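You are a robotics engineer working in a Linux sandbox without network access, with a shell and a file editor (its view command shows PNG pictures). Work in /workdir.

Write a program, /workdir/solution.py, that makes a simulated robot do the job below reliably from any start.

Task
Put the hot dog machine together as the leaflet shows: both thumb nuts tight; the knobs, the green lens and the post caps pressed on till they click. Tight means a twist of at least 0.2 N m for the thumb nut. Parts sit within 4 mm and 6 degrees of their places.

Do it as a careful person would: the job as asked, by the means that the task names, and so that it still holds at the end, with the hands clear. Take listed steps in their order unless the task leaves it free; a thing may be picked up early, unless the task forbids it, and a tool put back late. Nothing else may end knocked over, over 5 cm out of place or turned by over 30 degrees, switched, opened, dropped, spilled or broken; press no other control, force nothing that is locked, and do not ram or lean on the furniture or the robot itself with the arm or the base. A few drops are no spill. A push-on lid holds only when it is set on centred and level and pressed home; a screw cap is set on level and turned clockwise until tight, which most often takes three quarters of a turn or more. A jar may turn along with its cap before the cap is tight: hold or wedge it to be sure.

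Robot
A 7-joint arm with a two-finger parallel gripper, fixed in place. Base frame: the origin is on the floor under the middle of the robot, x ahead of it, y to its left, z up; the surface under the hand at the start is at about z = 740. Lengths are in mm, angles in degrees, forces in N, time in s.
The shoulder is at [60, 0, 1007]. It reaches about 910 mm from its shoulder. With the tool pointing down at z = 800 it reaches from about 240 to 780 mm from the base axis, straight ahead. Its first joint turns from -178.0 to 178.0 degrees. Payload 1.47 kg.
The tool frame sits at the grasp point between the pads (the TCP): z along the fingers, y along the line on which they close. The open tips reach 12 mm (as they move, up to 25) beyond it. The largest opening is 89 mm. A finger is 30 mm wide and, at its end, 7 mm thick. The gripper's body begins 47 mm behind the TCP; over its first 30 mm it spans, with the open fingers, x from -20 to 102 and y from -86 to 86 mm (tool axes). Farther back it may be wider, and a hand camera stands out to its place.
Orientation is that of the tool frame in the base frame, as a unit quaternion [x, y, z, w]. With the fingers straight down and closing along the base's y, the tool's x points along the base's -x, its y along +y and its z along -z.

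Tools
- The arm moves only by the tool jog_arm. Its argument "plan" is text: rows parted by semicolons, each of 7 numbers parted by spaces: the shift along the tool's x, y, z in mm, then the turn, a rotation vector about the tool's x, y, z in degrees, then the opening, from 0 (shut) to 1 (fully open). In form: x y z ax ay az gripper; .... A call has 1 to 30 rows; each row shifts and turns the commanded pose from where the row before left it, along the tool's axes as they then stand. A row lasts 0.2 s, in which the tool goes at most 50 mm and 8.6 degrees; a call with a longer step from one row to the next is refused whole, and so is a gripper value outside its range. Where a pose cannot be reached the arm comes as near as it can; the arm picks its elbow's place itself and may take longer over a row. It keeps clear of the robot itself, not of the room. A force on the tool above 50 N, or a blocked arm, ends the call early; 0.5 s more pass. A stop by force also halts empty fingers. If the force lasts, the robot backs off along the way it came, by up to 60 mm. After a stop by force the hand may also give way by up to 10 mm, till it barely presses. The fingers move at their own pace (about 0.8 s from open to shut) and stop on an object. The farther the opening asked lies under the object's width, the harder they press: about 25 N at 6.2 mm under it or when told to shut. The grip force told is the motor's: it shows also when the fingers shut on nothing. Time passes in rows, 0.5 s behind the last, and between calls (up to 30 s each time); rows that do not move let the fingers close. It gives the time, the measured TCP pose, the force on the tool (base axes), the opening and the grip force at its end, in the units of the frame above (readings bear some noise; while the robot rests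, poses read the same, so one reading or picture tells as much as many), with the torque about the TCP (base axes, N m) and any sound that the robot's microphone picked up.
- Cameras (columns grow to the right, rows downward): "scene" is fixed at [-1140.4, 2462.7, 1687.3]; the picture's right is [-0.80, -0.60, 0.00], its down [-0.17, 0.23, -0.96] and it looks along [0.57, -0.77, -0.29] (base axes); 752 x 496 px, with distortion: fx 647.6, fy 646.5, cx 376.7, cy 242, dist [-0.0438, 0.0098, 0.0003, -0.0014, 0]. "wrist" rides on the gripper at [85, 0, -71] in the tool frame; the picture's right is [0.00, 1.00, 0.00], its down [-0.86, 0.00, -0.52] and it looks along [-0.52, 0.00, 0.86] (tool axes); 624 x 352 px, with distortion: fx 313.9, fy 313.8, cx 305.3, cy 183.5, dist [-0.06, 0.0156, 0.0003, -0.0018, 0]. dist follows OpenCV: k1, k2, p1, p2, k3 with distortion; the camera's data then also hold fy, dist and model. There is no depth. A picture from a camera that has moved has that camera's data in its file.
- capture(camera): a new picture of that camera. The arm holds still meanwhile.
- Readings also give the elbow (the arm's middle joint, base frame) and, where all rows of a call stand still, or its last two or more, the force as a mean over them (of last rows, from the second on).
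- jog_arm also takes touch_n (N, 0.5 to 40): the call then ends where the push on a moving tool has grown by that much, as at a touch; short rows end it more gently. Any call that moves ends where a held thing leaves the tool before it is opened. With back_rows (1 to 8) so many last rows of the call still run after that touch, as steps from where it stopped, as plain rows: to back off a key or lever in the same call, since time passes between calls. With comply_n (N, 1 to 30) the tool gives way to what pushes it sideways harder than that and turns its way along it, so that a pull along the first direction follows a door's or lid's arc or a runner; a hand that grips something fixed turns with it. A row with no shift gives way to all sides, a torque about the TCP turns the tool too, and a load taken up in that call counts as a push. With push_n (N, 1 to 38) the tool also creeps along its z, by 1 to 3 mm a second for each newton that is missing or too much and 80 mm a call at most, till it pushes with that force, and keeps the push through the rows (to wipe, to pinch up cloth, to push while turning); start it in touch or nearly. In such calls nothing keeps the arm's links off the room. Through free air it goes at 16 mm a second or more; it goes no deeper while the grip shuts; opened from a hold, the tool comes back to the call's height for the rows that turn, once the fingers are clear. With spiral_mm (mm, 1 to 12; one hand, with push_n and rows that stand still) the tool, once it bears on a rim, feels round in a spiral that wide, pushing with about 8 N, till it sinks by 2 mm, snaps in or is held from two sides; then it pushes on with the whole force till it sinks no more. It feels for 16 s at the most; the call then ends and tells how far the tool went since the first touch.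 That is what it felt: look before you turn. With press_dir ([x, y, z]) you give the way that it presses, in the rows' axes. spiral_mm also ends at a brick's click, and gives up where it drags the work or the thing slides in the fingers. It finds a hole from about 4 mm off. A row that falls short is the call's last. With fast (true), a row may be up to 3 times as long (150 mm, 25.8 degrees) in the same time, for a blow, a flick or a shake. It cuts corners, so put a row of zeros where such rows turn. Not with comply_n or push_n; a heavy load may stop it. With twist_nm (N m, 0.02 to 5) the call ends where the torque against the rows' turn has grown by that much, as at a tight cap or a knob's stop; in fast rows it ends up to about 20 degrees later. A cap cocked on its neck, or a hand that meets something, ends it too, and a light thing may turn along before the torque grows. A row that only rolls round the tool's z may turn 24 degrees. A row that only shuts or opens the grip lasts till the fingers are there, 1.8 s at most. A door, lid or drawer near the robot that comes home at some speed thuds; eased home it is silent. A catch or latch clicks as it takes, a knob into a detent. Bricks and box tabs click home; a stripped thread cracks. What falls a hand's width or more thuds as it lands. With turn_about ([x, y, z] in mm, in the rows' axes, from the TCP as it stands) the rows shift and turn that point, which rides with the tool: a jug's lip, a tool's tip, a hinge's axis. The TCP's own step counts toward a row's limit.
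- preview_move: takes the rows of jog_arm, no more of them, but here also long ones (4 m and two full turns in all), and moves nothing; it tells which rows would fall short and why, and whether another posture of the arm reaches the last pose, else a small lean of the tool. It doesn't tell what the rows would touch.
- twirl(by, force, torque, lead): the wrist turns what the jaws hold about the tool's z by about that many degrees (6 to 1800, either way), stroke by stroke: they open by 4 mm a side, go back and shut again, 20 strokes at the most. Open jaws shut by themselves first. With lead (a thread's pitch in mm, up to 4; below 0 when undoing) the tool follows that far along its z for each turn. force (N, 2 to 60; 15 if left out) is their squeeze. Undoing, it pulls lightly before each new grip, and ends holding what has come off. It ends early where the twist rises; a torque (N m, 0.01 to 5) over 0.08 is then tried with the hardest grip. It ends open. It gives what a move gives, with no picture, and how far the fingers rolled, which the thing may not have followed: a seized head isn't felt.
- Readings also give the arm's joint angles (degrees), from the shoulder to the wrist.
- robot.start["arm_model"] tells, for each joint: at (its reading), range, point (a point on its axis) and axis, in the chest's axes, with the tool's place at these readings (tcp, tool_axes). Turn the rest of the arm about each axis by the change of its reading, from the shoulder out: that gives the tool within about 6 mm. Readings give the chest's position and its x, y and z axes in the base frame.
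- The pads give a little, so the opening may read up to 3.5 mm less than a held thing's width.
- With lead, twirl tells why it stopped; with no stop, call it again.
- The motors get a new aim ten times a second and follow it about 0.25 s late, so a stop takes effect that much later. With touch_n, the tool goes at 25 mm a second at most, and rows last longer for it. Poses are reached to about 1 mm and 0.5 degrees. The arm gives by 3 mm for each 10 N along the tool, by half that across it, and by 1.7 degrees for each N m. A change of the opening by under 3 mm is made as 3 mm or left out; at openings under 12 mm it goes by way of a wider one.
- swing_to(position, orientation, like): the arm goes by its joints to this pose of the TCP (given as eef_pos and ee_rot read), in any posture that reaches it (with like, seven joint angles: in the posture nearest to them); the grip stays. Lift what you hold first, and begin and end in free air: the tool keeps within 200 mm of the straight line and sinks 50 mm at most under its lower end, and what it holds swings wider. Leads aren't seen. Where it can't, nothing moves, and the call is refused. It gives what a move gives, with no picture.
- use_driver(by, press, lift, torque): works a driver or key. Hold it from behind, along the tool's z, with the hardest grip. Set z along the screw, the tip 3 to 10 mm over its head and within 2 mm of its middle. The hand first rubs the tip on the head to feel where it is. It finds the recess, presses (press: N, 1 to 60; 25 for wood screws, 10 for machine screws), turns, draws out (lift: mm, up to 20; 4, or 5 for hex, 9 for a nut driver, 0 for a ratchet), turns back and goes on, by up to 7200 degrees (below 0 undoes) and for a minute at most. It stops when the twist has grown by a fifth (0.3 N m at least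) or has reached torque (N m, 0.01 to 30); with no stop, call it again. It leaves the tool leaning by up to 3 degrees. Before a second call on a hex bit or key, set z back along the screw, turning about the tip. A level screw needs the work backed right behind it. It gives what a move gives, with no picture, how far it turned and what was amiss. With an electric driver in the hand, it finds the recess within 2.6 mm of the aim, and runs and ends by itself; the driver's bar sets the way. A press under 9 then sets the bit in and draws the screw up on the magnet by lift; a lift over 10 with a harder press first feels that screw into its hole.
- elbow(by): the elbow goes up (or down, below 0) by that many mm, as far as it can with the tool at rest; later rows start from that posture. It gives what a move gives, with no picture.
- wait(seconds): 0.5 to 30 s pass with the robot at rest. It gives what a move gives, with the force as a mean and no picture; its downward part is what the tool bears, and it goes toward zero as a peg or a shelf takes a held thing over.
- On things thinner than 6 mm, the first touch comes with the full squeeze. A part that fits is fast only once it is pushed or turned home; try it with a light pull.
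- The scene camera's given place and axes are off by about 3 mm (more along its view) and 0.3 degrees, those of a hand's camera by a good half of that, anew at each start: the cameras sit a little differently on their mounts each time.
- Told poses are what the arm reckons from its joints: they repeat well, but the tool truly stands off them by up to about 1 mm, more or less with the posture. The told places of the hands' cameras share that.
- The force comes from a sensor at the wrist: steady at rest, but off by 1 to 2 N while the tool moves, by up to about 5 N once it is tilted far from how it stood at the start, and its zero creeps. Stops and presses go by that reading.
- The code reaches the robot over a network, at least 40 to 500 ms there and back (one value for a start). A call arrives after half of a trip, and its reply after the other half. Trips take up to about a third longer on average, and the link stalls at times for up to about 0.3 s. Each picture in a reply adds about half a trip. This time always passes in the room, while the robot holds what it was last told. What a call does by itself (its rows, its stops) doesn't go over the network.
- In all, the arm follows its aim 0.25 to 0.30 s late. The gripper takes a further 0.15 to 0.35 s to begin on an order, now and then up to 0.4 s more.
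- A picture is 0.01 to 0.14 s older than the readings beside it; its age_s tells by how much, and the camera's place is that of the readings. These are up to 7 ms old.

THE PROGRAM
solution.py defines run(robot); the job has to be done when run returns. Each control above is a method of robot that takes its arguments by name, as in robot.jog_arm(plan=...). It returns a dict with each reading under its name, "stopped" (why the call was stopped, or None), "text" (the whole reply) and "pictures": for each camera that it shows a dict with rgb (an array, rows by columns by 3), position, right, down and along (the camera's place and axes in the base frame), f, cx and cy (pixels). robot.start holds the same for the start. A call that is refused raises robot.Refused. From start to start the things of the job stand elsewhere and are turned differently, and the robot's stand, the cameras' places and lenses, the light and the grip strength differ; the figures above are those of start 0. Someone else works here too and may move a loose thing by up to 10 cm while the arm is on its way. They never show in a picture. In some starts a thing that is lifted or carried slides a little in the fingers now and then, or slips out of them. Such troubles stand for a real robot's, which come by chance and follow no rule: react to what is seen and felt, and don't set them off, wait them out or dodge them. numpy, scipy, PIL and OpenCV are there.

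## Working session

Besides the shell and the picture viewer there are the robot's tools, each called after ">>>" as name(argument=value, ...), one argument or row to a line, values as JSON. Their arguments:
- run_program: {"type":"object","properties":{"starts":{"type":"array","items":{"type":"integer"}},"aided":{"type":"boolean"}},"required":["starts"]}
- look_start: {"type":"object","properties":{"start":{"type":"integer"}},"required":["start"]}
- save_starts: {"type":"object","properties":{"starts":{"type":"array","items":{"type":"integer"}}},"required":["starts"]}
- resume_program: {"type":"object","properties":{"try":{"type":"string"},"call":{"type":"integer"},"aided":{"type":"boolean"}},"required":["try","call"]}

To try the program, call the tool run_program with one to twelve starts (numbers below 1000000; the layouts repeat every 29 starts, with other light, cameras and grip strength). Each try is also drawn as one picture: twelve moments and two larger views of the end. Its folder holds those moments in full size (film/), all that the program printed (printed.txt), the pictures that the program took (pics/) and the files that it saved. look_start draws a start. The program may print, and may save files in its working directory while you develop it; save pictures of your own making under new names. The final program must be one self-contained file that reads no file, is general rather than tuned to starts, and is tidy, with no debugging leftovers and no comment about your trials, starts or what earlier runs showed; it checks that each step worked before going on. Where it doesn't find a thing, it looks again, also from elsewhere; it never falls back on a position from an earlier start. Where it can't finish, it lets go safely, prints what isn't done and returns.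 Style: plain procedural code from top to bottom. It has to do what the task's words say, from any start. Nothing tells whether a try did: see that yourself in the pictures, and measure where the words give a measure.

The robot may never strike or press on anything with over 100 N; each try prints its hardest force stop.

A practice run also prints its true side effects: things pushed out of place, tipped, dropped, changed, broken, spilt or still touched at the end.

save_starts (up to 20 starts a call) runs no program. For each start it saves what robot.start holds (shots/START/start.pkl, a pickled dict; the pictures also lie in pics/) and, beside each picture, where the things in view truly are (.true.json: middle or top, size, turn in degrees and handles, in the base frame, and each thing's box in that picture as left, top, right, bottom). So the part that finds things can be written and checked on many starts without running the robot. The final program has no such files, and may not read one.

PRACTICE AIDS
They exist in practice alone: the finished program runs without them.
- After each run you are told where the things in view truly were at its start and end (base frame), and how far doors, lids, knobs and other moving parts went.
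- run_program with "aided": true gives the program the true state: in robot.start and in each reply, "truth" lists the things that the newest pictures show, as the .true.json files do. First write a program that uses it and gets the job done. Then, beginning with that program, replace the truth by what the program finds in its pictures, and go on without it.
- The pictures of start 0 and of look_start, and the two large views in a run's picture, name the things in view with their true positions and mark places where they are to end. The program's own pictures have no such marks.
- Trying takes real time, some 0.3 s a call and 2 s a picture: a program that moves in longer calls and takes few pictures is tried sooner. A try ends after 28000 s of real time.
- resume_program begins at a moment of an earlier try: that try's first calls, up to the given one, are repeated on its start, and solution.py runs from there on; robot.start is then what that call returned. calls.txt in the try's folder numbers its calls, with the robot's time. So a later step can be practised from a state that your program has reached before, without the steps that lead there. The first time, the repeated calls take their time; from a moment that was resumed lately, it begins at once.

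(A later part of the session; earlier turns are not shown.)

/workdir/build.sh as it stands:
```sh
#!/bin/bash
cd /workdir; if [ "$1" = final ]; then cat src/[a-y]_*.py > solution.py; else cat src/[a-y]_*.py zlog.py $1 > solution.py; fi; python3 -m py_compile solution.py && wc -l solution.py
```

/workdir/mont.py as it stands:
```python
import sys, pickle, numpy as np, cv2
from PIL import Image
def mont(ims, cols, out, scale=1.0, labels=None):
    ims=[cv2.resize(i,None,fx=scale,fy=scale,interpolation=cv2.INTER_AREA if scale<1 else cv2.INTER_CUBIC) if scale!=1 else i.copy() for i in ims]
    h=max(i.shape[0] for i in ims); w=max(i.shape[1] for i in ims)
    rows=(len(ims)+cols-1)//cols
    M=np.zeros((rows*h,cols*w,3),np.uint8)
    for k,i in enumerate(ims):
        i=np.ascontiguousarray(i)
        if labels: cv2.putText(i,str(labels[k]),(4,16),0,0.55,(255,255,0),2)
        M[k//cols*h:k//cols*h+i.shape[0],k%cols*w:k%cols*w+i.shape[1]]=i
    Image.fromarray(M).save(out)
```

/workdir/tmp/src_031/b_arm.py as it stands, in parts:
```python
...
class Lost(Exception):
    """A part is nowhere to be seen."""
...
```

```bash
cd /workdir && cat src/g_steps.py; cat zlog.py; cat res2.py
```

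```text
# ---------------------------------------------------------------- handling a part

# From how far back a long part is looked at before it is gripped.
HOVER = {'roller': 150, 'tray': 120, 'strip': 80, 'cover': 90, 'pane': 110}
# Other poses that a part could be mistaken for from afar, in its own frame.
LIKENESSES = {'strip': [shift(-11.6), shift(11.6)], 'cover': [shift(y=14) @ turn(z=180)],
              'roller': [shift(z=12), shift(z=-12), turn(y=4), turn(y=-4)]}
CLICKING = ('lens', 'knob', 'cap')


def look_above(pose, kind):
    """A picture with the open hand drawn back from a grip pose."""
    return look_from(pose @ shift(z=-HOVER.get(kind, 60)), FULL_OPENING if kind in HOVER else 50)


def in_holder(part):
    return part.kind in HOLDER_SLOTS and part.square


def refit(view, part, start):
    """A loose part's pose by a new picture, and how well it fits there."""
    if in_holder(part):
        return fit([view], part, STANDING_SPREAD[part.kind], start=start)
    return fit([view], part, [3, 3, 0, 0, 0, 1.5], start=start, pivot=shift(*middle_of(part.kind, start)))


def confirm(view, part, far, likenesses=()):
    """Sets a loose part's pose by a new picture; raises if it does not lie as it was thought to."""
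    pose, quality = refit(view, part, part.pose)
    least = 0.42 if part.kind == 'post' and part.square else 0.3
    if quality < least or apart(pose, part.pose) > far or any(refit(view, part, pose @ other)[1] > quality + 0.08 for other in likenesses):
        raise Mishap('the %s is not where it was' % part.kind)
    part.pose = pose


def pick_up(plan):
    part = plan.part
    confirm(look_above(part.pose @ plan.pick, part.kind), part, 12, [] if part.examined else LIKENESSES.get(part.kind, []))
    goal = part.pose @ plan.pick
    if in_holder(part):
        tip, upright = shift(z=tip_depth(plan.width)), frame(yaw=yaw_of(part.pose)) @ plan.pick
        goal = shift(*(goal @ tip)[:3, 3] - (upright @ tip)[:3, 3]) @ upright
    set_grip(plan.opening)
    travel(shift(z=34) @ goal)
    if feel_down(34, 6, 5):
        if tool_pose()[2, 3] > goal[2, 3] + 2.5:
            raise Mishap('the fingers met something beside the %s' % part.kind)
        move([shift(z=1) @ now.aim])
    if part.kind != 'roller' and not obscured(now.aim, part):
        confirm(take_view(), part, 5)
    set_grip(0)
    if abs(now.reply['opening'] - plan.width) > 3.6:
        set_grip(plan.opening)
        raise Mishap('the fingers missed the %s' % part.kind)
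    offset = step_between(tool_pose(), part.pose @ plan.pick) * [1, 0, 1, 0, 1, 0]
    now.held, now.width, now.grasp = part, plan.width, step_pose(offset) @ np.linalg.inv(plan.hand)
    now.origin = part.pose @ plan.pick @ np.linalg.inv(plan.hand)
    move([shift(z=16) @ now.aim], 8)


def holding(pose):
    """The tool's pose that puts the held part at a pose."""
    return pose @ np.linalg.inv(now.grasp)


def height_above(place):
    return (tool_pose() @ now.grasp)[2, 3] - place[2, 3]


def still_held():
    return abs(now.reply['opening'] - now.width) < 3.6


def check_hold():
    if not still_held():
        raise Mishap('the %s slipped out of the fingers' % now.held.kind)


def let_go(pose):
    """Opens the fingers as far as there is room, leaving the part at a pose, and draws them off."""
    part = now.held
    part.pose, now.held = pose, None
    gaps = [gap for gap in (4, 3) if clearance(now.aim, hand_points(now.width + 2 * gap), [part]) > 1
            and distance_to(SHAPES[part.kind], moved(np.linalg.inv(now.grasp), hand_points(now.width + 2 * gap))).min() > 2]
    set_grip(now.width + 2 * max(gaps, default=2))
    top, from_under = moved(pose, skin_of(part.kind))[:, 2].max(), now.aim @ shift(z=-25 * now.aim[2, 1] ** 2)
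    move([from_under, shift(z=max(top + 20 - TABLE - over_table(from_under, now.width), 10)) @ from_under], 12)


def set_down(pose):
    travel(holding(shift(z=22) @ pose))
    check_hold()
    feel_down(30, 3, 3)
    let_go(pose)


def has_entered(kind, height):
    return height < (ENTRY[kind] + ENTERED.get(kind, 0)) / 2


def see_held():
    """Sees how the held part sits in the fingers now, as it may have slid down or tipped."""
    view, part = take_view(), now.held
    pads = view.tool @ shift(z=tip_depth(now.width) - 8)
    starts = [shift(z=-slide) @ pads @ turn(y=tip) @ np.linalg.inv(pads) @ view.tool @ now.grasp for slide, tip in product((0, 4, 8), (0, -4, 4))]
    fits = [fit([view], part, [3, 0, 3, 0, 2, 0], start=start, pivot=pads) for start in starts]
    pose, quality = max(fits, key=lambda option: option[1])
    if quality > 0.5:
        now.grasp = np.linalg.inv(view.tool) @ pose


def lower_into(place, kind):
    """Lowers the held part by touch, and feels round for the way in if it stops short."""
    part = now.held
    for spiral, twist in ((3, 0), (4, 5), (6, -5)):
        # The square foot of a post that has fallen may be turned a little more than was seen.
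        travel(holding(shift(z=ENTRY[kind] + 16) @ place @ turn(z=twist * (kind == 'post' and part.examined))))
        now.clicked = sank = False
        feel_down(ENTRY[kind] + 22, 5, 2)
        check_hold()
        if height_above(place) > ENTERED.get(kind, 0) + 2.5:
            push_down(10, spiral_mm=spiral)
            sank = 'it sank' in str(now.reply['stopped'])
            check_hold()
        if has_entered(kind, height_above(place)) or (now.clicked and kind in CLICKING) or (sank and kind == 'strip'):
            return
        move([shift(z=14) @ now.aim], 8)
        if part.kind == 'post':
            see_held()
    raise Mishap('the %s did not go in' % part.kind)


def press_on(part):
    """Feels with the shut fingers whether the part sits as deep as it should, and presses it if it has to click or stands high."""
    x = moved(np.linalg.inv(part.pose), now.aim[:3, 3] + tip_depth(0) * now.aim[:3, 2])[0]
    spot = {'cover': (45, 0, 23), 'strip': (24 * np.sign(x), 0, 28), 'lens': (0, 0, 14.3)}.get(part.kind, (0, 0, bounds(part.kind)[1][2]))
    axes = shift(*-now.aim[:3, 3]) @ now.aim
    press = shift(*moved(part.pose, np.array(spot))) @ axes @ shift(np.clip(200 * axes[2, 0], -13, 13), 0, -tip_depth(0))
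    set_grip(0)
    for force in (30, 38) if part.kind in CLICKING else (None, 12):
        move([shift(z=ENTERED.get(part.kind, 0) + 9) @ press], 15)
        touched = feel_down(ENTERED.get(part.kind, 0) + 14, 4, 2)
        if touched and force:
            push_down(force)
            if part.kind in CLICKING and not now.clicked:
                push_down(force, np.array(now.reply['contact_force']) * [0.15, 0.15, 0])
        excess = tool_pose()[2, 3] - press[2, 3]
        move([shift(z=20) @ press], 15)
        if touched and abs(excess) < 2.6 and (now.clicked or part.kind not in CLICKING):
            return
    raise Mishap('the %s does not sit right' % part.kind)


def screw_tight(nut):
    """Spins the nut down its stud till the wrist has felt it take half again the twist that is asked."""
    side, turned = bearing(nut.pose[:3, 3]), 0

    def over_nut(height):
        return shift(*nut.pose[:3, 3] + [0, 0, height]) @ downward(side) @ shift(z=-tip_depth(26))

    travel(over_nut(32))
    set_grip(35)
    for _ in range(14):
        move([over_nut(3 + max(ENTERED['nut'] - turned / 360, 0))], 10)
        now.reply = now.robot.twirl(by=720 if turned < 2000 else 240, force=20, torque=0.3, lead=1.0)
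        now.aim, tight = tool_pose(), 'torque asked' in str(now.reply['stopped'])
        turned += float(now.reply['fingers rolled'])
        set_grip(35)
        unwind()
        if tight:
            move([over_nut(32)], 12)
            return
    raise Mishap('the nut did not get tight')


def view_post(post, tool):
    """Sees how a post in the machine leans, with the hand turned like the tool pose; gives the picture."""
    view = look_above(shift(*top_of(post) - tool[:3, 3]) @ tool, 'post')
    post.pose, _ = fit([view], post, [0.3, 0.3, 0, 2, 2, 0], near=top_of(post))
    return view


def top_of(post):
    return moved(post.pose, np.array([0, 0, 150]))


def find_groove(middle, sideways, heights, end):
    """Lets one corner of the pane into its post's groove by short trials; tells whether it went in."""
    def hold_pane(height):
        heights[end] = height
        slopes = np.degrees([heights[1] - heights[0], sideways[0] - sideways[1]]) / 296
        move([holding(middle @ shift(6 * end - 3, np.mean(sideways), np.mean(heights)) @ turn(0, *slopes))], 5)
        return np.array(now.reply['moment']) @ middle[:3, 1]

    for sideways[end] in (0, 0.8, -0.8, 1.6, -1.6, 2.4, -2.4, 0.4, -0.4, 1.2, -1.2, 3.2, -3.2):
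        at_rest = hold_pane(3)
        if all(abs(hold_pane(height) - at_rest) < 0.08 for height in (0, -1.5, -3, -4.5, -6)):
            return True
        hold_pane(3)
    return False


def lower_pane(place, tops):
    """Feels for the posts' tops with the pane's edge, then lets it into the grooves, one corner after the other."""
    travel(holding(shift(z=ENTRY['pane'] + 16) @ place))
    tops = sorted(tops, key=lambda top: -top @ place[:3, 0])
    middle = frame(*np.mean(tops, 0), np.degrees(np.arctan2(*(tops[0] - tops[1])[1::-1])))
    for _ in range(3):
        move([holding(middle @ shift(0, 4.5, 14))], 10)
        if feel_down(24, 6, 2):
            now.grasp = now.grasp @ step_pose(step_between(tool_pose() @ now.grasp, middle) * [0, 0, 1, 0, 1, 0])
            move([shift(z=7) @ now.aim])
            sideways, heights = [0, 0], [3, 9]
            if all(find_groove(middle, sideways, heights, end) for end in (0, 1)):
                move([middle @ shift(-3) @ np.linalg.inv(middle) @ now.aim], 3)
                feel_down(ENTRY['pane'], 6, 4)
        check_hold()
        if height_above(place) < 8:
            return
        move([shift(z=20 - height_above(middle)) @ now.aim], 10)
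    raise Mishap('the pane did not go into the grooves')


def sits_on(part, place):
    """Whether a small part is on its pin already; it may be fast there, and must not be pulled."""
    return part.kind in ROUND and tilt_of(part.pose) < 15 and apart(part.pose, place) < 5 and has_entered(part.kind, part.pose[2, 3] - place[2, 3])


def fit_part(plan):
    """Takes a part to its place, makes it fast and checks it there."""
    part, place = plan.part, plan.place
    posts = [thing for thing in now.things if thing.kind == 'post' and thing.done]
    if part.kind == 'pane':
        for post in posts:
            view_post(post, place @ plan.hand)
    if part.kind == 'cap':
        post = min(posts, key=lambda post: apart(post.pose, place))
        view_post(post, place @ plan.hand)
        place = shift(*(top_of(post) - place[:3, 3]) * [1, 1, 0]) @ place
    if sits_on(part, place):
        part.pose = place
        travel(shift(z=40) @ place @ plan.hand)
    else:
        pick_up(plan)
        if part.kind == 'pane':
            lower_pane(place, [top_of(post) for post in posts])
        else:
            lower_into(place, part.kind)
        let_go(place)
    if part.kind == 'nut':
        screw_tight(part)
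    press_on(part)


def plan_stroke(part, spot, heading, length):
    """How the shut fingers can push a part at a spot along a heading: the cost, the pose to start from and the stroke."""
    way, poses = turn(z=heading)[:3, 0], []
    for side, pitch in product(range(0, 360, 90), (0, 15, 30, 45, -30, -45)):
        pose = shift(*spot) @ downward(heading + side, pitch) @ shift(z=-tip_depth(0))
        pose = shift(z=spot[2] - TABLE - over_table(pose, 0)) @ pose
        while distance_to(SHAPES[part.kind], moved(np.linalg.inv(part.pose) @ pose, hand_points(0))).min() < 6:
            pose = shift(*-3 * way) @ pose
        if all(in_reach(later) and clearance(later, hand_points(0), [part]) > 1 for later in (shift(*s * length * way) @ pose for s in (0.5, 1))):
            poses.append(pose)
    best = best_pose(poses, part, 0, (0,), 1)
    return best and (best[0], best[1], length * way)


def plan_sweep(cover):
    """A stroke that sweeps a cover upright which has keeled over on the table."""
    heights = moved(cover.pose, skin_of('cover'))[:, 2]
    if cover.kind != 'cover' or not 25 < tilt_of(cover.pose) < 110 or heights.min() > TABLE + 4:
        return None
    heading = np.degrees(np.arctan2(-cover.pose[1, 2], -cover.pose[0, 2]))
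    if clearance(shift(*25 * turn(z=heading)[:3, 0]) @ cover.pose, skin_of('cover'), [cover]) > 0:
        return plan_stroke(cover, np.r_[middle_of('cover', cover.pose)[:2], heights.max() - 5], heading, 42)


def plan_shove(part):
    """A stroke that pushes a part out of a corner where the fingers can't get round it."""
    middle, skin, options = middle_of(part.kind, part.pose), moved(part.pose, skin_of(part.kind)), []
    reach, hand = skin[np.linalg.norm(skin - middle, axis=1).argmax()] - middle, hand_points(40)
    sides = np.degrees(np.arctan2(reach[1], reach[0])) + np.arange(0, 360, 30 if part.kind in ROUND else 180)
    for heading in range(0, 360, 15):
        way = turn(z=heading)[:3, 0]
        if within_table(middle + 60 * way) > 0 and all(clearance(shift(*length * way + [0, 0, 3]), skin, [part]) > 0 for length in (15, 30, 45)):
            room = sum(max(clearance(shift(*middle + length * way + [0, 0, 25]) @ downward(side), hand, [part]) for side in sides) for length in (40, 80))
            for share in (0,) if part.kind in ROUND else (0, -0.6, 0.6):
                spot = middle + share * reach
                spot[2] = skin[np.linalg.norm((skin - spot)[:, :2], axis=1) < 20, 2].min() + 3
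                if stroke := plan_stroke(part, spot, heading, 46):
                    options.append((stroke[0] - room + 10 * abs(share), *stroke[1:]))
    return min(options, key=lambda option: option[0], default=None)


def push_along(start, stroke):
    go_to(shift(z=40) @ start)
    set_grip(0)
    if not feel_down(40, 6, 5):
        follow([shift(*stroke) @ now.aim], 4, touch_n=8)
    move([shift(z=40) @ now.aim], 15)


# ---------------------------------------------------------------- the job

def back_off():
    """After a mishap: finds out whether the part is still held, and draws the hand up."""
    stuck = 'out of reach' in now.reply['text']
    if now.held:
        set_grip(0)
        now.held.pose = tool_pose() @ now.grasp
        now.held = now.held if still_held() else None
    follow([drawn_in(shift(z=25) @ now.aim)], 10)
    if stuck and not now.held:
        straighten()


def put_back():
    """Sets the held part down where it came from, or on the free patch if that was no good place."""
    part = now.held
    if in_holder(part):
        lower_into(now.origin, 'holder')
        let_go(now.origin)
    else:
        put = None if part.square else best_put(part, np.linalg.inv(now.grasp), now.width, table_spots(part.kind, tilts_for(part)[0]), True)
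        set_down(put[1] if put else now.origin)
    return True


def find_again():
    """Empties the hand and sees where the part that was being handled lies now."""
    if now.held:
        put_back()
    part, now.target = now.target, None
    now.things = [thing for thing in now.things if thing is not part]
    if not look_for(part.kind, middle_of(part.kind, part.pose)) and loose(part.kind):
        look_for(part.kind, None)


def cheapest(plans):
    return min(filter(None, plans), key=lambda plan: plan.cost, default=None)


def do_step(kind, place):
    """Puts a part of the kind in its place, or else makes one easier to take; tells whether the place is filled."""
    if now.target:
        find_again()
    if not loose(kind) and not persist(6, look_for, kind, None):
        raise Lost('no %s was found' % kind)
    parts = [part for part in loose(kind) if part.examined] or loose(kind)
    if now.free_patch is None:
        now.free_patch = frame(*parts[0].pose[:2, 3], TABLE, yaw_of(parts[0].pose))
    ready = [part for part in parts if part.square or kind in ('tray', 'roller', 'post') or sits_on(part, place)]
    fitting = cheapest(plan_fitting(part, place) for part in ready)
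    plan = fitting or cheapest(map(plan_setting_down, parts))
    part = now.target = plan.part if plan else parts[0]
    if fitting:
        fit_part(plan)
        if kind == 'post':
            part.pose = plan.place @ turn(z=groove_turn(part, [view_post(part, downward(bearing(place[:3, 3])))], 90))
        part.square, part.examined, now.target = True, True, None
        part.done = kind != 'post' or np.allclose(part.pose, place)
    elif stroke := plan_sweep(part) or (not plan and part.examined and part.kind != 'pane' and plan_shove(part)):
        push_along(*stroke[1:])
    elif plan:
        pick_up(plan)
        set_down(plan.place)
    else:
        raise Mishap('there is no way to grip the %s' % kind)
    return part.done


def persist(tries, action, *arguments):
    """Repeats an action, each time a little differently, till it tells that it is done."""
    for attempt in range(tries):
        now.daring = min(attempt, 5)
        try:
            if action(*arguments):
                return True
        except Mishap as mishap:
            print('Trouble:', mishap)
            back_off()
    return False


def run(robot):
    now.robot, now.reply, now.grip, now.clicked, now.chance = robot, robot.start, FULL_OPENING, False, np.random.default_rng(0)
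    now.aim, now.held, now.target, now.free_patch = tool_pose(), None, None, None
    steps = places()
    try:
        if persist(4, survey):
            while steps and persist(16, do_step, steps[0][0], now.machine.pose @ steps[0][1]):
                steps.pop(0)
    except Lost as loss:
        print('Trouble:', loss)
    if now.held and not persist(2, put_back):
        feel_down(400, 3, 5)
        set_grip(now.width + 6)
    follow([drawn_in(shift(z=1100 - now.aim[2, 3]) @ now.aim)])
    print('Not done: ' + ', '.join(kind for kind, _ in steps) if steps else 'The hot dog machine is put together.')


# ===== dev instrumentation =====
import pickle,sys,time,traceback
np.set_printoptions(precision=1,suppress=True,linewidth=220)
LOG=[];LINES=[];NCALL=[0]
def note(*a): LINES.append('%3d %4.0f '%(NCALL[0],now.reply['time_s'])+' '.join(str(x) for x in a))
def _who(n=2): return sys._getframe(n).f_code.co_name
class _Rob:
    def __init__(s,r): s.r=r;s.start=r.start;s.Refused=r.Refused
    def __getattr__(s,k):
        f=getattr(s.r,k)
        def g(**kw):
            try: r=f(**kw)
            except s.Refused as e:
                note('   REFUSED',k,str(e)[:80],np.array(now.reply['joint angles']),now.aim[:3,3].round());raise
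            NCALL[0]+=1
            if k!='capture':
                ex={a:b for a,b in r.items() if a in('heard','fingers rolled','strokes','the tool went since the first touch')}
                if r['stopped'] and not('touch_n' in kw and 'force on the tool changed' in r['stopped']) or ex or 'out of reach' in r['text'] or 'push_n' in kw: note('   .',k,{a:b for a,b in kw.items() if a in('touch_n','push_n','spiral_mm','by')},(r['stopped'] or '')[:90],'REACH %s %s'%(np.array(r['joint angles']).round(),r['text'].split('arm can:')[-1][:70].replace('\n',' ')) if 'out of reach' in r['text'] else '',ex,'F',r['contact_force'],'M',r['moment'],'open',r['opening'])
            return r
        return g
def take_view():
    r=now.robot.capture(camera='wrist');v=make_view(r['pictures']['wrist'],now.reply['eef_pos'],now.reply['opening'])
    tag='%s/%s %s'%(_who(),_who(3),now.target.kind if now.target else '')
    pic=dict(r['pictures']['wrist']);pic['rgb']=cv2.imencode('.jpg',np.asarray(pic['rgb'])[...,::-1],[1,97,cv2.IMWRITE_JPEG_SAMPLING_FACTOR,cv2.IMWRITE_JPEG_SAMPLING_FACTOR_444])[1]
    LOG.append(dict(tag=tag,call=NCALL[0],pic=pic,tool=v.tool,opening=v.opening,mount=now.mount,truth=r.get('truth'),colour=getattr(now,'table_colour',None),patch=now.free_patch,grip=now.grip,aim=now.aim,joints=now.reply['joint angles'],
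        things=[(t.kind,v.tool@now.grasp if t is now.held else t.pose,t is now.held,t.done) for t in now.things],square=[t.square for t in now.things]));v.n=len(LOG)-1
    return v
_fit=fit
def fit(views,thing,spread,*a,**k):
    p0=k.get('start',thing.pose);p,q=_fit(views,thing,spread,*a,**k)
    if _who() not in('find','settle','sift','see_held') and _who(3) not in('<genexpr>','see_held'): note('  fit',_who(),thing.kind,'v%d'%views[-1].n,step_between(p0,p),'q%.2f'%q)
    return p,q
_find=find
def find(area,kind,wanted,*a,**k):
    F=_find(area,kind,wanted,*a,**k);note(' find',kind,'%d/%d'%(len(F),wanted),[(t.pose[:3,3].round().astype(int).tolist(),round(yaw_of(t.pose))) for t in F])
    if len(F)<wanted: print('find',kind,len(F),'of',wanted)
    return F
_exa=examine
def examine(kind,middle):
    r=_exa(kind,middle);p=now.things[-1];note(' examine',kind,middle[:3,3].round(),'v%d'%(len(LOG)-3),r,*((middle_of(kind,p.pose).round(),'yaw %.0f tilt %.0f'%(yaw_of(p.pose),tilt_of(p.pose)),p.square,'q%.2f'%LASTQ[0]) if r else ('q%.2f'%LASTQ[0],)))
    T=[t for t in LOG[-2]['truth'] or [] if t['name'].endswith(kind) and np.linalg.norm(t['centre']-middle[:3,3])<60]
    if T: note('     truth',[(t['centre'],t['yaw'],t['tilt']) for t in T])
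    return r
LASTQ=[0];_set=settle
def settle(*a,**k):
    r=_set(*a,**k);LASTQ[0]=r[0];return r
_pick=pick_up
def pick_up(plan):
    note('==',plan.part.kind,'at',plan.part.pose[:3,3].round(),'cost %.1f open %.0f'%(plan.cost,plan.opening),'roll %.0f %.0f'%(wrist_roll(plan.part.pose@plan.pick),wrist_roll(plan.place@plan.hand)),'lean %.0f %.0f'%(lean_of(plan.part.pose@plan.pick),lean_of(plan.place@plan.hand)),_who());now.dev_place=plan.place
    _pick(plan);note('  held',now.reply['opening'],'F',now.reply['contact_force'])
_sh=see_held
def see_held():
    g=now.grasp;_sh();p=tool_pose()@now.grasp
    T=[(t['centre'],t['yaw'],t['tilt']) for t in LOG[-1]['truth'] or [] if t['name'].endswith(now.held.kind) and np.linalg.norm(t['centre']-middle_of(now.held.kind,p))<40]
    note('  see_held v%d'%(len(LOG)-1),step_between(g,now.grasp),'mid',middle_of(now.held.kind,p),'tilt %.1f'%tilt_of(p),'truth',T)
_str=straighten
def straighten():
    j=np.array(now.reply['joint angles']).round();p=now.aim[:3,3].round();_str();note('  straighten',_who(),p,j,'->',np.array(now.reply['joint angles']).round())
_sw=push_along
def push_along(*a): note('== stroke',a[0][:3,3].round(),'lean %.0f'%lean_of(a[0]),a[1].round());_sw(*a)
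_gt=groove_turn
def groove_turn(*a):
    r=_gt(*a);note('  groove',r);return r
def _after(name):
    f=globals()[name]
    def g(*a,**k):
        r=f(*a,**k)
        if _who()=='press_on': note('  ',name,r,'excess %.1f'%(tool_pose()[2,3]-sys._getframe(1).f_locals['press'][2,3]))
        if now.held and _who()!='pick_up': note('  ',name,r,step_between(now.dev_place,tool_pose()@now.grasp))
        if name=='holds_twist': note('  twist',r,now.reply['moment'],'z %.1f'%(tool_pose()[2,3]-25-now.dev_place[2,3]))
        return r
    globals()[name]=g
for _n in('feel_down','push_down'): _after(_n)
_Mis=Mishap.__init__
def _mi(s,*a): _Mis(s,*a);note('!! MISHAP',*a,'tool',tool_pose()[:3,3].round(),'open',now.reply['opening'])
Mishap.__init__=_mi
_run=run
def run(robot):
    now.reply=robot.start;t0=time.process_time()
    try: _run(_Rob(robot))
    except Exception: print(traceback.format_exc()[-900:])
    finally:
        print('done',sum(t.done for t in now.things),'calls',NCALL[0],'pics',len(LOG),'cpu %.0f'%(time.process_time()-t0))
        pickle.dump(LOG,open('log.pkl','wb'));open('notes.txt','w').write('\n'.join(LINES)+'\n')
"""python3 res2.py 'dict(post=2)' stopkind RUN:CALL ... : a build that resumes from any of these moments, with forced drops"""
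import sys,pickle,glob,os,numpy as np
T=lambda a:None if a is None else np.round(a,6).tolist()
S=[]
for rc in sys.argv[3:]:
    run,call=rc.split(':');call=int(call)
    L=pickle.load(open(glob.glob('/workdir/runs/%s/log.pkl'%run)[0],'rb'));l=[x for x in L if x['call']==call][0]
    first=[x for x in L if x['tag'].endswith('tray')][0]
    S.append(dict(call=call,tool=T(l['tool']),mount=T(l['mount']),colour=T(l['colour']),patch=T(l['patch']),grip=float(l['grip']),
        things=[(k,T(p),d,s) for (k,p,h,d),s in zip(l['things'],l['square'])],first=[(k,T(p)) for k,p,h,d in first['things']]))
open('/workdir/tmp/res_extra.py','w').write('''
import random
STATES=%r
DROP=dict(left=%s,rng=random.Random());STOP=%r
def survey():
    s=min(STATES,key=lambda s:np.abs(np.array(s['tool'])-tool_pose()).sum());NCALL[0]=s['call']
    now.mount=np.array(s['mount']);now.table_colour=np.array(s['colour']);now.free_patch=np.array(s['patch']);now.grip=s['grip']
    now.things=[SimpleNamespace(**dict(vars(new_thing(k,np.array(p),q)),done=d)) for k,p,d,q in s['things']]
    now.machine=[t for t in now.things if t.kind=='machine'][0];p=now.machine.pose
    now.ahead=bearing(p[:3,3])+(yaw_of(p)-bearing(p[:3,3]))%%180-90
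    now.outline=cv2.convexHull(np.vstack([moved(np.array(p),skin_of(k))[:,:2] for k,p in s['first'][1:]]).astype(np.float32))
    return True
class Enough(BaseException): pass
_do=do_step;SEEN=set()
def do_step(kind,place):
    if any(t.kind==kind and t.done and apart(t.pose,place)<12 for t in now.things): return True
    if kind==STOP: raise Lost('enough')
    key=(kind,round(place[0,3]),round(place[1,3]))
    if key not in SEEN: SEEN.add(key);DROP['armed']=DROP['left'].get(kind,0)
    return _do(kind,place)
_move=move
def move(poses,stride=45.0):
    if now.held and stride==24 and len(poses)>6 and _who(3) in('lower_into','lower_pane') and DROP.get('armed',0)>0:
        DROP['armed']-=1
        n=DROP['rng'].randint(1,len(poses)-4);_move(poses[:n],stride)
        note('@@ DROP',now.held.kind,'step %%d/%%d'%%(n,len(poses)),(tool_pose()@now.grasp)[:3,3].round())
        now.grip=now.width+10;follow(poses[n:n+3],stride);follow([shift(z=20)@now.aim]);now.width=-50;set_grip(0)
        raise Mishap('forced drop')
    _move(poses,stride)
'''%(S,sys.argv[1],sys.argv[2]))
os.system('cd /workdir && ./build.sh tmp/res_extra.py')
```

```bash
cd /workdir && ./build.sh final && cat dev.py | head -80 && cat t54.py
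```

```text
1593 solution.py
"""offline helpers: loads the sources into this namespace"""
import glob,pickle,json,os,sys,time
for _f in sorted(glob.glob('/workdir/src/[a-y]_*.py')): exec(compile(open(_f).read(),_f,'exec'))
from mont import mont
np.set_printoptions(precision=2,suppress=True,linewidth=200)
def reset():
    now.mount=np.eye(4);now.things=[];now.held=None;now.daring=0;now.chance=np.random.default_rng(0)
def tpose(st):
    p=shift(*st['eef_pos']);p[:3,:3]=Rotation.from_quat(st['ee_rot']).as_matrix();return p
KIND={'hot dog machine':'machine','grease tray':'tray','steel roller':'roller','bearing strip':'strip','bearing cover':'cover','guard post':'post','guard pane':'pane','thumb nut':'nut','heat knob':'knob','lamp lens':'lens','post cap':'cap','guard rest':'holder'}
def from_truth(t):
    k=KIND.get(t['name'])
    if not k: return None
    x,y,z=t['centre'];a=t['yaw']
    p={'machine':frame(x,y,740,a)@shift(y=32.5),'strip':frame(x,y,740,a+90),'roller':frame(x,y,z,a),'cover':frame(x,y,740,a+90)@shift(y=-7),'post':frame(x,y,748,a),'pane':frame(x,y,748,a)}.get(k,frame(x,y,740,a))
    return SimpleNamespace(kind=k,pose=p,done=False,raw=t)
def survey_logs():
    for f in sorted(glob.glob('/workdir/runs/009_start*/log.pkl')+glob.glob('/workdir/runs/010_start*/log.pkl')):
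        L=pickle.load(open(f,'rb'))['log'];th=[]
        for l in L:
            for t in l['truth'] or []:
                o=from_truth(t)
                if o and not any(p.kind==o.kind and apart(p.pose,o.pose)<8 for p in th): th.append(o)
        vs=[]
        for l in L:
            v=make_view(l['pic'],l['state']['eef_pos'],l['state']['opening']);v.tag=l['tag'];v.q=l['state']['joint angles'];v.rgb=l['pic']['rgb'];vs.append(v)
        yield f.split('/')[-2],vs,th
def overlay(view,things,scale=2,crop=None):
    im=cv2.resize(np.clip(view.image,0,255).astype(np.uint8),None,fx=scale,fy=scale,interpolation=cv2.INTER_CUBIC)
    for t in things:
        P,A=edge_points(SHAPES[t.kind],moved(np.linalg.inv(t.pose),eye_of(view)));P=moved(t.pose,P);s=in_sight(view,P,t)
        for a in project(view,P[s]): cv2.circle(im,tuple(np.round(((a+.5)*scale-.5)*16).astype(int)),9,(0,255,255),-1,cv2.LINE_AA,4)
    return im
reset()
def load_log(run):
    return pickle.load(open(sorted(glob.glob('/workdir/runs/%s*/log.pkl'%run))[0],'rb'))
def restore(l):
    pic=dict(l['pic']);pic['rgb']=cv2.imdecode(pic['rgb'],1)[...,::-1]
    now.mount=l['mount'];v=make_view(pic,l['tool'][:3,3],l['opening']);now.held=None;now.things=[];now.table_colour=l['colour'];v.tag=l['tag'];v.truth=l['truth']
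    for k,p,h,d in l['things']:
        t=SimpleNamespace(kind=k,pose=p,done=d,square=True,examined=False);now.things.append(t)
        if k=='machine': now.machine=t
        if h: now.held=t;now.grasp=np.linalg.inv(v.tool)@p
    if hasattr(now,'machine'):
        p=now.machine.pose;now.ahead=bearing(p[:3,3])+(yaw_of(p)-bearing(p[:3,3]))%180-90
        if len(now.things)>1: now.outline=cv2.convexHull(np.vstack([moved(t.pose,skin_of(t.kind))[:,:2] for t in now.things[1:]]).astype(np.float32))
    return v
def show(run,idx,cols=2,scale=1.5,out='/workdir/tmp/a.png',raw=False):
    L=load_log(run);ims=[];lab=[]
    for i,l in enumerate(L):
        if (i in idx) or any(isinstance(k,str) and k in l['tag'] for k in idx):
            v=restore(l);ims.append(overlay(v,[] if raw else [t for t in now.things if t.kind!='stand'],scale));lab.append('%d %s'%(i,l['tag']))
    mont(ims,cols,out,1,lab)
def layout_truth(s):
    th=[]
    for f in glob.glob('/workdir/shots/%d/pics/*.true.json'%(s%29)):
        d=json.load(open(f));d=d['things'] if isinstance(d,dict) and 'things' in d else d
        for t in d:
            o=from_truth(t)
            if o and not any(p.kind==o.kind and apart(p.pose,o.pose)<8 for p in th): th.append(o)
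    return th
def full_truth(name,th):
    return th+[o for o in layout_truth(int(name.split('start')[1])) if not any(p.kind==o.kind and apart(p.pose,o.pose)<8 for p in th)]
from dev import *
import dev
L=load_log('027_start107');v=restore(L[42]);now.free_patch=L[42]['patch']
part=new_thing('lens',frame(655,148.5,740,7));now.things.append(part);part.examined=True
t=time.time();s=plan_shove(part);print(s[0],s[1][:3,3],lean_of(s[1]),wrist_roll(s[1]),s[2],time.time()-t)
part.pose=shift(*s[2]*39/45)@part.pose;p=plan_fitting(part,now.machine.pose@frame(0,-138,54));print(p and p.cost)
L=load_log('027_start112');vs=[restore(l) for l in L[72:75]];now.free_patch=L[72]['patch']
dev.look_at=lambda *a:vs
t=time.time();print(examine('post',frame(556,-126,763)),time.time()-t);part=now.things[-1]
t=time.time();s=plan_shove(part);print(s[0],s[1][:3,3],lean_of(s[1]),wrist_roll(s[1]),s[2],time.time()-t)
for run,i,spot in (('027_start107',102,(405,-242,0)),('027_start112',54,(626,-125,0))):
  L=load_log(run);vs=[restore(l) for l in L[i:i+3]];print([l['tag'] for l in L[i:i+3]])
  area=chart(vs,np.array(spot),300,3,'post')
  print([m[:3,3] for m in upright_posts(area)])
L=load_log('027_start107');vs=[restore(l) for l in L[102:105]];p=new_thing('post',frame(439,-250,740,0));p.pose,q=fit(vs,p,STANDING_SPREAD['post']);print(q,groove_turn(p,vs,2))
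vs=[restore(l) for l in L[117:126]];area=table_chart(vs,'post');print([m[:3,3] for m in upright_posts(area)])
# groove accuracy on near views of standing posts
for run,i in (('027_start104',87),('027_start97',88)):
  L=load_log(run);vs=[restore(l) for l in L[i:i+3]];p=now.things[-1];p.pose,q=fit(vs,p,STANDING_SPREAD['post'],near=top_of(p));print(p.kind,q,yaw_of(p.pose)+groove_turn(p,vs,2),[(t['centre'],t['yaw']) for t in L[i]['truth'] if 'post' in t['name'] and 'guard' in t['name']])
```

>>> run_program(
  starts=[120,136],
)

```text
start 120: the program ran to its end; ended at 1587 s after 548 calls; force stops 0; side effects: none; picture: runs/032_start120/film.png
truly, at the start (base frame, mm): hot dog machine middle [424.0, 8.0, 800.0], turned -94.0 degrees; grease tray middle [381.0, -274.0, 753.0], turned 4.0 degrees; steel roller middle [472.0, 410.0, 764.0], turned -1.0 degrees; steel roller middle [472.0, 368.0, 764.0], turned -1.0 degrees; steel roller middle [471.0, 324.0, 764.0], turned -1.0 degrees; steel roller middle [470.0, 278.0, 764.0], turned -1.0 degrees; steel roller middle [470.0, 234.0, 764.0], turned -1.0 degrees; bearing strip middle [398.0, 484.0, 754.0], turned -97.0 degrees; bearing cover middle [397.0, -408.0, 751.0], turned -96.0 degrees; guard post middle [626.0, 179.0, 823.0], turned 88.0 degrees; bearing strip middle [475.0, 558.0, 754.0], turned 99.0 degrees; bearing cover middle [350.0, -502.0, 751.0], turned -79.0 degrees; guard post middle [612.0, -194.0, 823.0], turned -92.0 degrees; guard pane middle [621.0, -8.0, 804.0], turned -92.0 degrees; roller rest middle [471.0, 323.0, 751.0], turned -1.0 degrees
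truly, at the end (base frame, mm): hot dog machine middle [424.0, 8.0, 800.0], turned -94.0 degrees; grease tray middle [457.0, 5.0, 803.0], turned 86.0 degrees; steel roller middle [419.0, 8.0, 835.0], turned 86.0 degrees; steel roller middle [384.0, 11.0, 835.0], turned 86.0 degrees; bearing cover middle [467.0, 149.0, 836.0], turned 86.0 degrees; guard post middle [333.0, -133.0, 870.0], turned -94.0 degrees; bearing strip middle [467.0, 141.0, 829.0], turned 86.0 degrees; bearing cover middle [446.0, -138.0, 836.0], turned -95.0 degrees; guard post middle [356.0, 162.0, 870.0], turned 85.0 degrees; guard pane middle [344.0, 15.0, 877.0], turned -95.0 degrees; heat knob middle [314.0, -44.0, 807.0], turned -158.0 degrees; post cap middle [333.0, -133.0, 945.0], turned 39.0 degrees; heat knob middle [324.0, 76.0, 807.0], turned 64.0 degrees; lamp lens middle [319.0, 16.0, 803.0], turned -102.0 degrees
The hot dog machine is put together.

start 136: the program ran to its end; ended at 2039 s after 698 calls; force stops 0; side effects: none; picture: runs/032_start136/film.png
truly, at the start (base frame, mm): hot dog machine middle [343.0, -37.0, 800.0], turned -89.0 degrees; grease tray middle [357.0, -333.0, 753.0], turned -175.0 degrees; steel roller middle [385.0, 357.0, 764.0], turned 0.0 degrees; steel roller middle [364.0, 535.0, 752.0], turned -171.0 degrees; steel roller middle [385.0, 271.0, 764.0], turned 0.0 degrees; steel roller middle [385.0, 225.0, 764.0], turned 0.0 degrees; steel roller middle [385.0, 181.0, 764.0], turned 0.0 degrees; bearing strip middle [362.0, 435.0, 754.0], turned 86.0 degrees; bearing cover middle [330.0, -463.0, 751.0], turned -90.0 degrees; guard post middle [581.0, 108.0, 823.0], turned 89.0 degrees; bearing strip middle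 [335.0, 470.0, 754.0], turned -90.0 degrees; bearing cover middle [345.0, -619.0, 751.0], turned -10.0 degrees; guard post middle [572.0, -266.0, 823.0], turned -91.0 degrees; guard pane middle [579.0, -79.0, 804.0], turned -91.0 degrees; thumb nut middle [515.0, -523.0, 747.0], turned -168.0 degrees; heat knob middle [756.0, -424.0, 750.0], turned 42.0 degrees
truly, at the end (base frame, mm): hot dog machine middle [343.0, -37.0, 800.0], turned -89.0 degrees; grease tray middle [376.0, -38.0, 803.0], turned 92.0 degrees; steel roller middle [303.0, -38.0, 835.0], turned -89.0 degrees; steel roller middle [340.0, -37.0, 835.0], turned 91.0 degrees; steel roller middle [375.0, -37.0, 835.0], turned -89.0 degrees; steel roller middle [411.0, -36.0, 835.0], turned -89.0 degrees; steel roller middle [447.0, -35.0, 835.0], turned -89.0 degrees; bearing cover middle [379.0, -180.0, 836.0], turned -89.0 degrees; guard post middle [260.0, 109.0, 870.0], turned 91.0 degrees; bearing strip middle [378.0, -172.0, 829.0], turned -89.0 degrees; bearing cover middle [374.0, 107.0, 836.0], turned 91.0 degrees; guard post middle [266.0, -187.0, 870.0], turned -89.0 degrees; guard pane middle [263.0, -39.0, 877.0], turned -89.0 degrees; thumb nut middle [373.0, 115.0, 855.0], turned -127.0 degrees; heat knob middle [239.0, -99.0, 807.0], turned 130.0 degrees; post cap middle [266.0, -187.0, 945.0], turned 98.0 degrees
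Trouble: the tray did not go in
Trouble: the arm was stopped on its way
Trouble: there is no way to grip the lens
The hot dog machine is put together.
```

View /workdir/runs/032_start136/film.png

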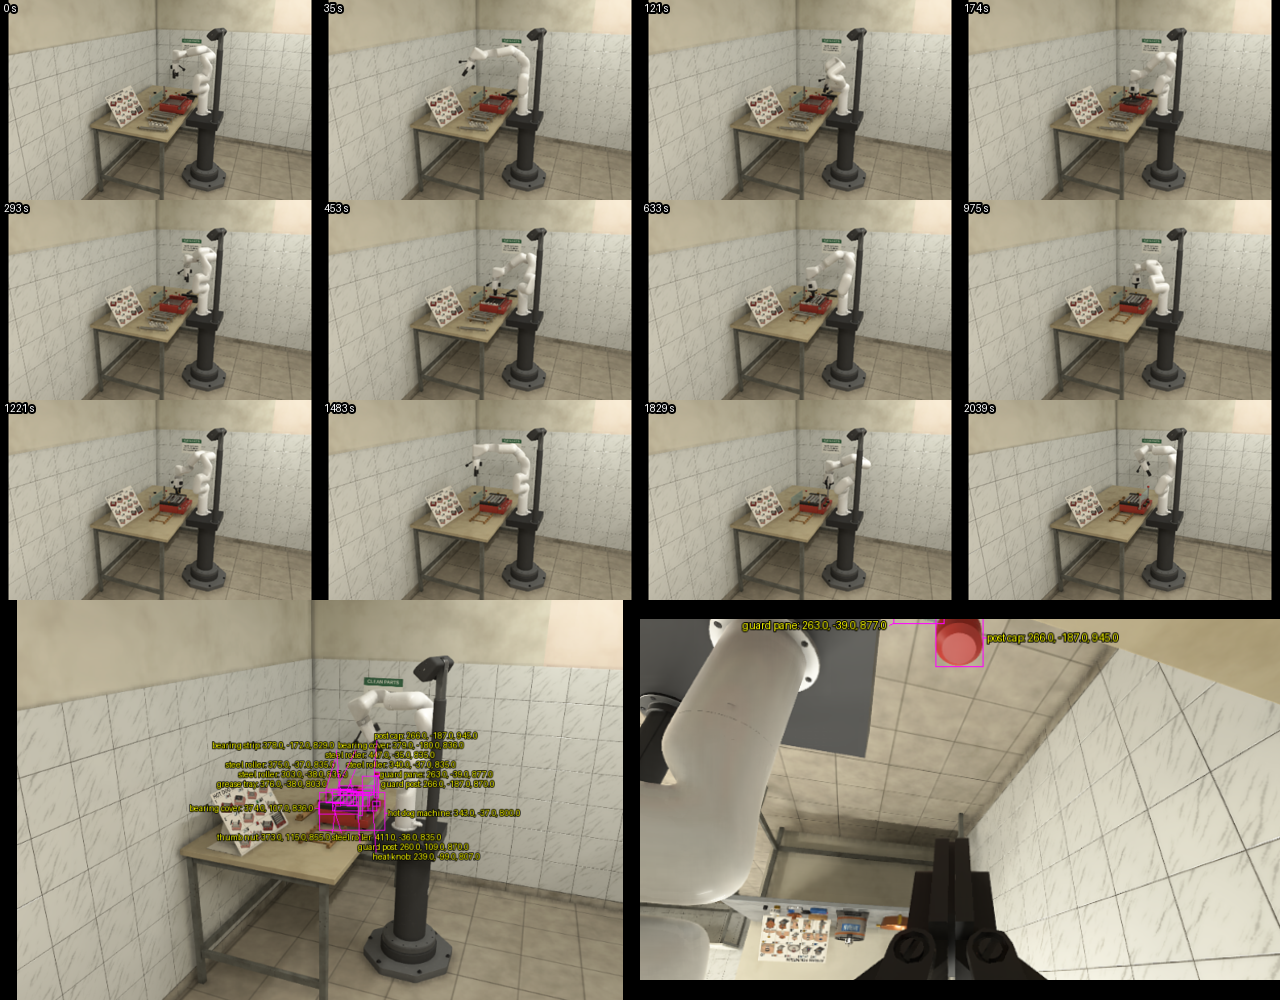

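```bash
cd /workdir && ls runs/032_start136 runs/032_start136/film && grep -c . runs/032_start136/calls.txt && grep -n -i -E "left the tool|blocked|stopped|reach" runs/032_start136/calls.txt | cut -c1-220 | head -20
```

```text
runs/032_start136:
calls.txt
film
film.png
pics
printed.txt
solution.py

runs/032_start136/film:
00_0s.png
01_35s.png
02_121s.png
03_174s.png
04_293s.png
05_453s.png
06_633s.png
07_975s.png
08_1221s.png
09_1483s.png
10_1829s.png
11_2039s.png
698
```

```bash
cd /workdir && sed -n 30,75p runs/032_start136/calls.txt | cut -c1-170; ls runs/032_start136/pics | wc -l
```

```text
30 80.8 s jog_arm
31 83.6 s swing_to
32 83.8 s capture
33 88.2 s jog_arm
34 89.7 s swing_to
35 90.0 s capture
36 94.8 s jog_arm
37 96.9 s swing_to
38 97.2 s capture
39 104.1 s jog_arm
40 105.7 s swing_to
41 106.0 s capture
42 111.5 s jog_arm
43 111.8 s capture
44 117.3 s jog_arm
45 120.5 s swing_to
46 120.7 s capture
47 122.4 s jog_arm
48 125.6 s jog_arm
49 128.7 s swing_to
50 133.0 s jog_arm
51 135.4 s swing_to
52 135.7 s capture
53 144.9 s jog_arm
54 147.9 s jog_arm
55 150.9 s swing_to
56 154.9 s jog_arm
57 156.0 s swing_to
58 156.3 s capture
59 158.5 s jog_arm
60 160.2 s jog_arm
61 162.4 s jog_arm
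62 162.6 s capture
63 164.4 s jog_arm
64 165.8 s jog_arm
65 172.6 s jog_arm
66 174.4 s jog_arm
67 177.3 s jog_arm
68 194.7 s jog_arm
69 195.8 s jog_arm
70 197.2 s jog_arm
71 198.4 s jog_arm
72 199.6 s jog_arm
73 202.5 s jog_arm
74 219.8 s jog_arm
75 221.0 s jog_arm
190
```

```bash
cd /workdir && sed -n 75,130p runs/032_start136/calls.txt | awk '{printf "%s:%s:%s  ", $1,$2,substr($4,1,3)}'; echo; ls runs/032_start136/pics | grep png | tr '\n' ' ' | cut -c1-700; echo; grep -n -A12 "== tray" runs/027_start107/notes.txt | cut -c1-200
```

```text
75:221.0:jog  76:222.4:jog  77:223.6:jog  78:224.7:jog  79:227.9:jog  80:245.2:jog  81:246.4:jog  82:247.6:jog  83:248.9:jog  84:255.8:jog  85:257.5:jog  86:258.7:jog  87:259.8:jog  88:262.9:jog  89:264.5:jog  90:266.2:jog  91:269.8:jog  92:271.1:swi  93:273.1:jog  94:273.4:cap  95:277.9:jog  96:278.2:cap  97:282.9:jog  98:284.3:swi  99:284.6:cap  100:292.9:jog  101:294.2:jog  102:295.3:swi  103:295.6:cap  104:299.9:jog  105:302.4:swi  106:302.7:cap  107:304.2:jog  108:306.6:jog  109:309.4:swi  110:313.6:jog  111:313.9:cap  112:321.0:jog  113:322.1:swi  114:322.4:cap  115:324.6:jog  116:326.4:jog  117:328.6:jog  118:328.9:cap  119:330.7:jog  120:332.0:jog  121:338.9:jog  122:340.8:jog  123:346.5:jog  124:348.1:jog  125:349.9:jog  126:351.7:jog  127:352.7:jog  128:354.7:jog  129:355.9:jog  130:364.8:jog  
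000_scene.png 000_wrist.png 007_wrist.png 010_wrist.png 014_wrist.png 016_wrist.png 018_wrist.png 022_wrist.png 024_wrist.png 027_wrist.png 029_wrist.png 032_wrist.png 034_wrist.png 041_wrist.png 045_wrist.png 049_wrist.png 053_wrist.png 056_wrist.png 060_wrist.png 067_wrist.png 076_wrist.png 080_wrist.png 119_wrist.png 121_wrist.png 124_wrist.png 129_wrist.png 132_wrist.png 138_wrist.png 141_wrist.png 146_wrist.png 164_wrist.png 168_wrist.png 188_wrist.png 192_wrist.png 214_wrist.png 236_wrist.png 256_wrist.png 274_wrist.png 291_wrist.png 312_wrist.png 316_wrist.png 333_wrist.png 337_wrist.png 345_wrist.png 347_wrist.png 350_wrist.png 354_wrist.png 357_wrist.png 362_wrist.png 371_wrist.png 

18: 52  127 == tray at [ 358. -332.  740.] cost 5.5 open 28 roll 54 -82 lean 0 0 fit_part
19- 55  142   straighten go_to [ 318. -161.  901.] [ 26. -48. -46. 157. -51.  67. 103.] -> [-28.  -2.  -4.  92.   0.  90.   0.]
20- 58  147   fit refit tray v18 [-0.7 -0.7  0.   0.   0.  -0. ] q0.83
21- 62  152   fit refit tray v19 [-1.  -0.1  0.   0.   0.   0.1] q0.83
22- 64  156   held 12.0 F [0.0, -0.3, -3.2]
23- 67  169    feel_down True [-0.6  0.6  0.   0.1 -0.   0.3]
24- 72  177    feel_down True excess -0.0
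25- 73  178 == strip at [362. 436. 740.] cost 13.4 open 22 roll -57 -15 lean 0 0 fit_part
26- 78  190   fit refit strip v20 [-0.2  0.2  0.   0.   0.  -0.1] q0.89
27- 82  196   fit refit strip v21 [0.  0.5 0.  0.  0.  0.1] q0.74
28- 84  199   held 12.0 F [0.2, -0.5, -0.7]
29- 86  208    feel_down True [ 0.1  0.4  7.8  0.2 -0.1  0.1]
30- 87  208    . jog_arm {'push_n': 10, 'spiral_mm': 3} stopped in row 8: it sank and bears again, or is held from two sides; the commanded pose i  {'the tool went since the first touch': [-0.9, 0.0, 
```

```bash
cd /workdir && cat > tmp/stop_extra.py <<'E'
_do=do_step
def do_step(kind,place):
    if kind==STOP: raise Lost('enough')
    return _do(kind,place)
STOP='strip'
E
./build.sh tmp/stop_extra.py; python3 - <<'E'
import cv2,numpy as np,glob
fs=sorted(glob.glob('/workdir/runs/032_start136/pics/*_wrist.png'))
sel=fs[18:30]
ims=[cv2.putText(cv2.imread(f),f[-13:],(5,20),0,0.6,(0,255,255),2) for f in sel]
cv2.imwrite('/workdir/tmp/a.png',cv2.resize(np.vstack([np.hstack(ims[i:i+3]) for i in range(0,12,3)]),None,fx=0.8,fy=0.8))
E
```

```text
1684 solution.py
```

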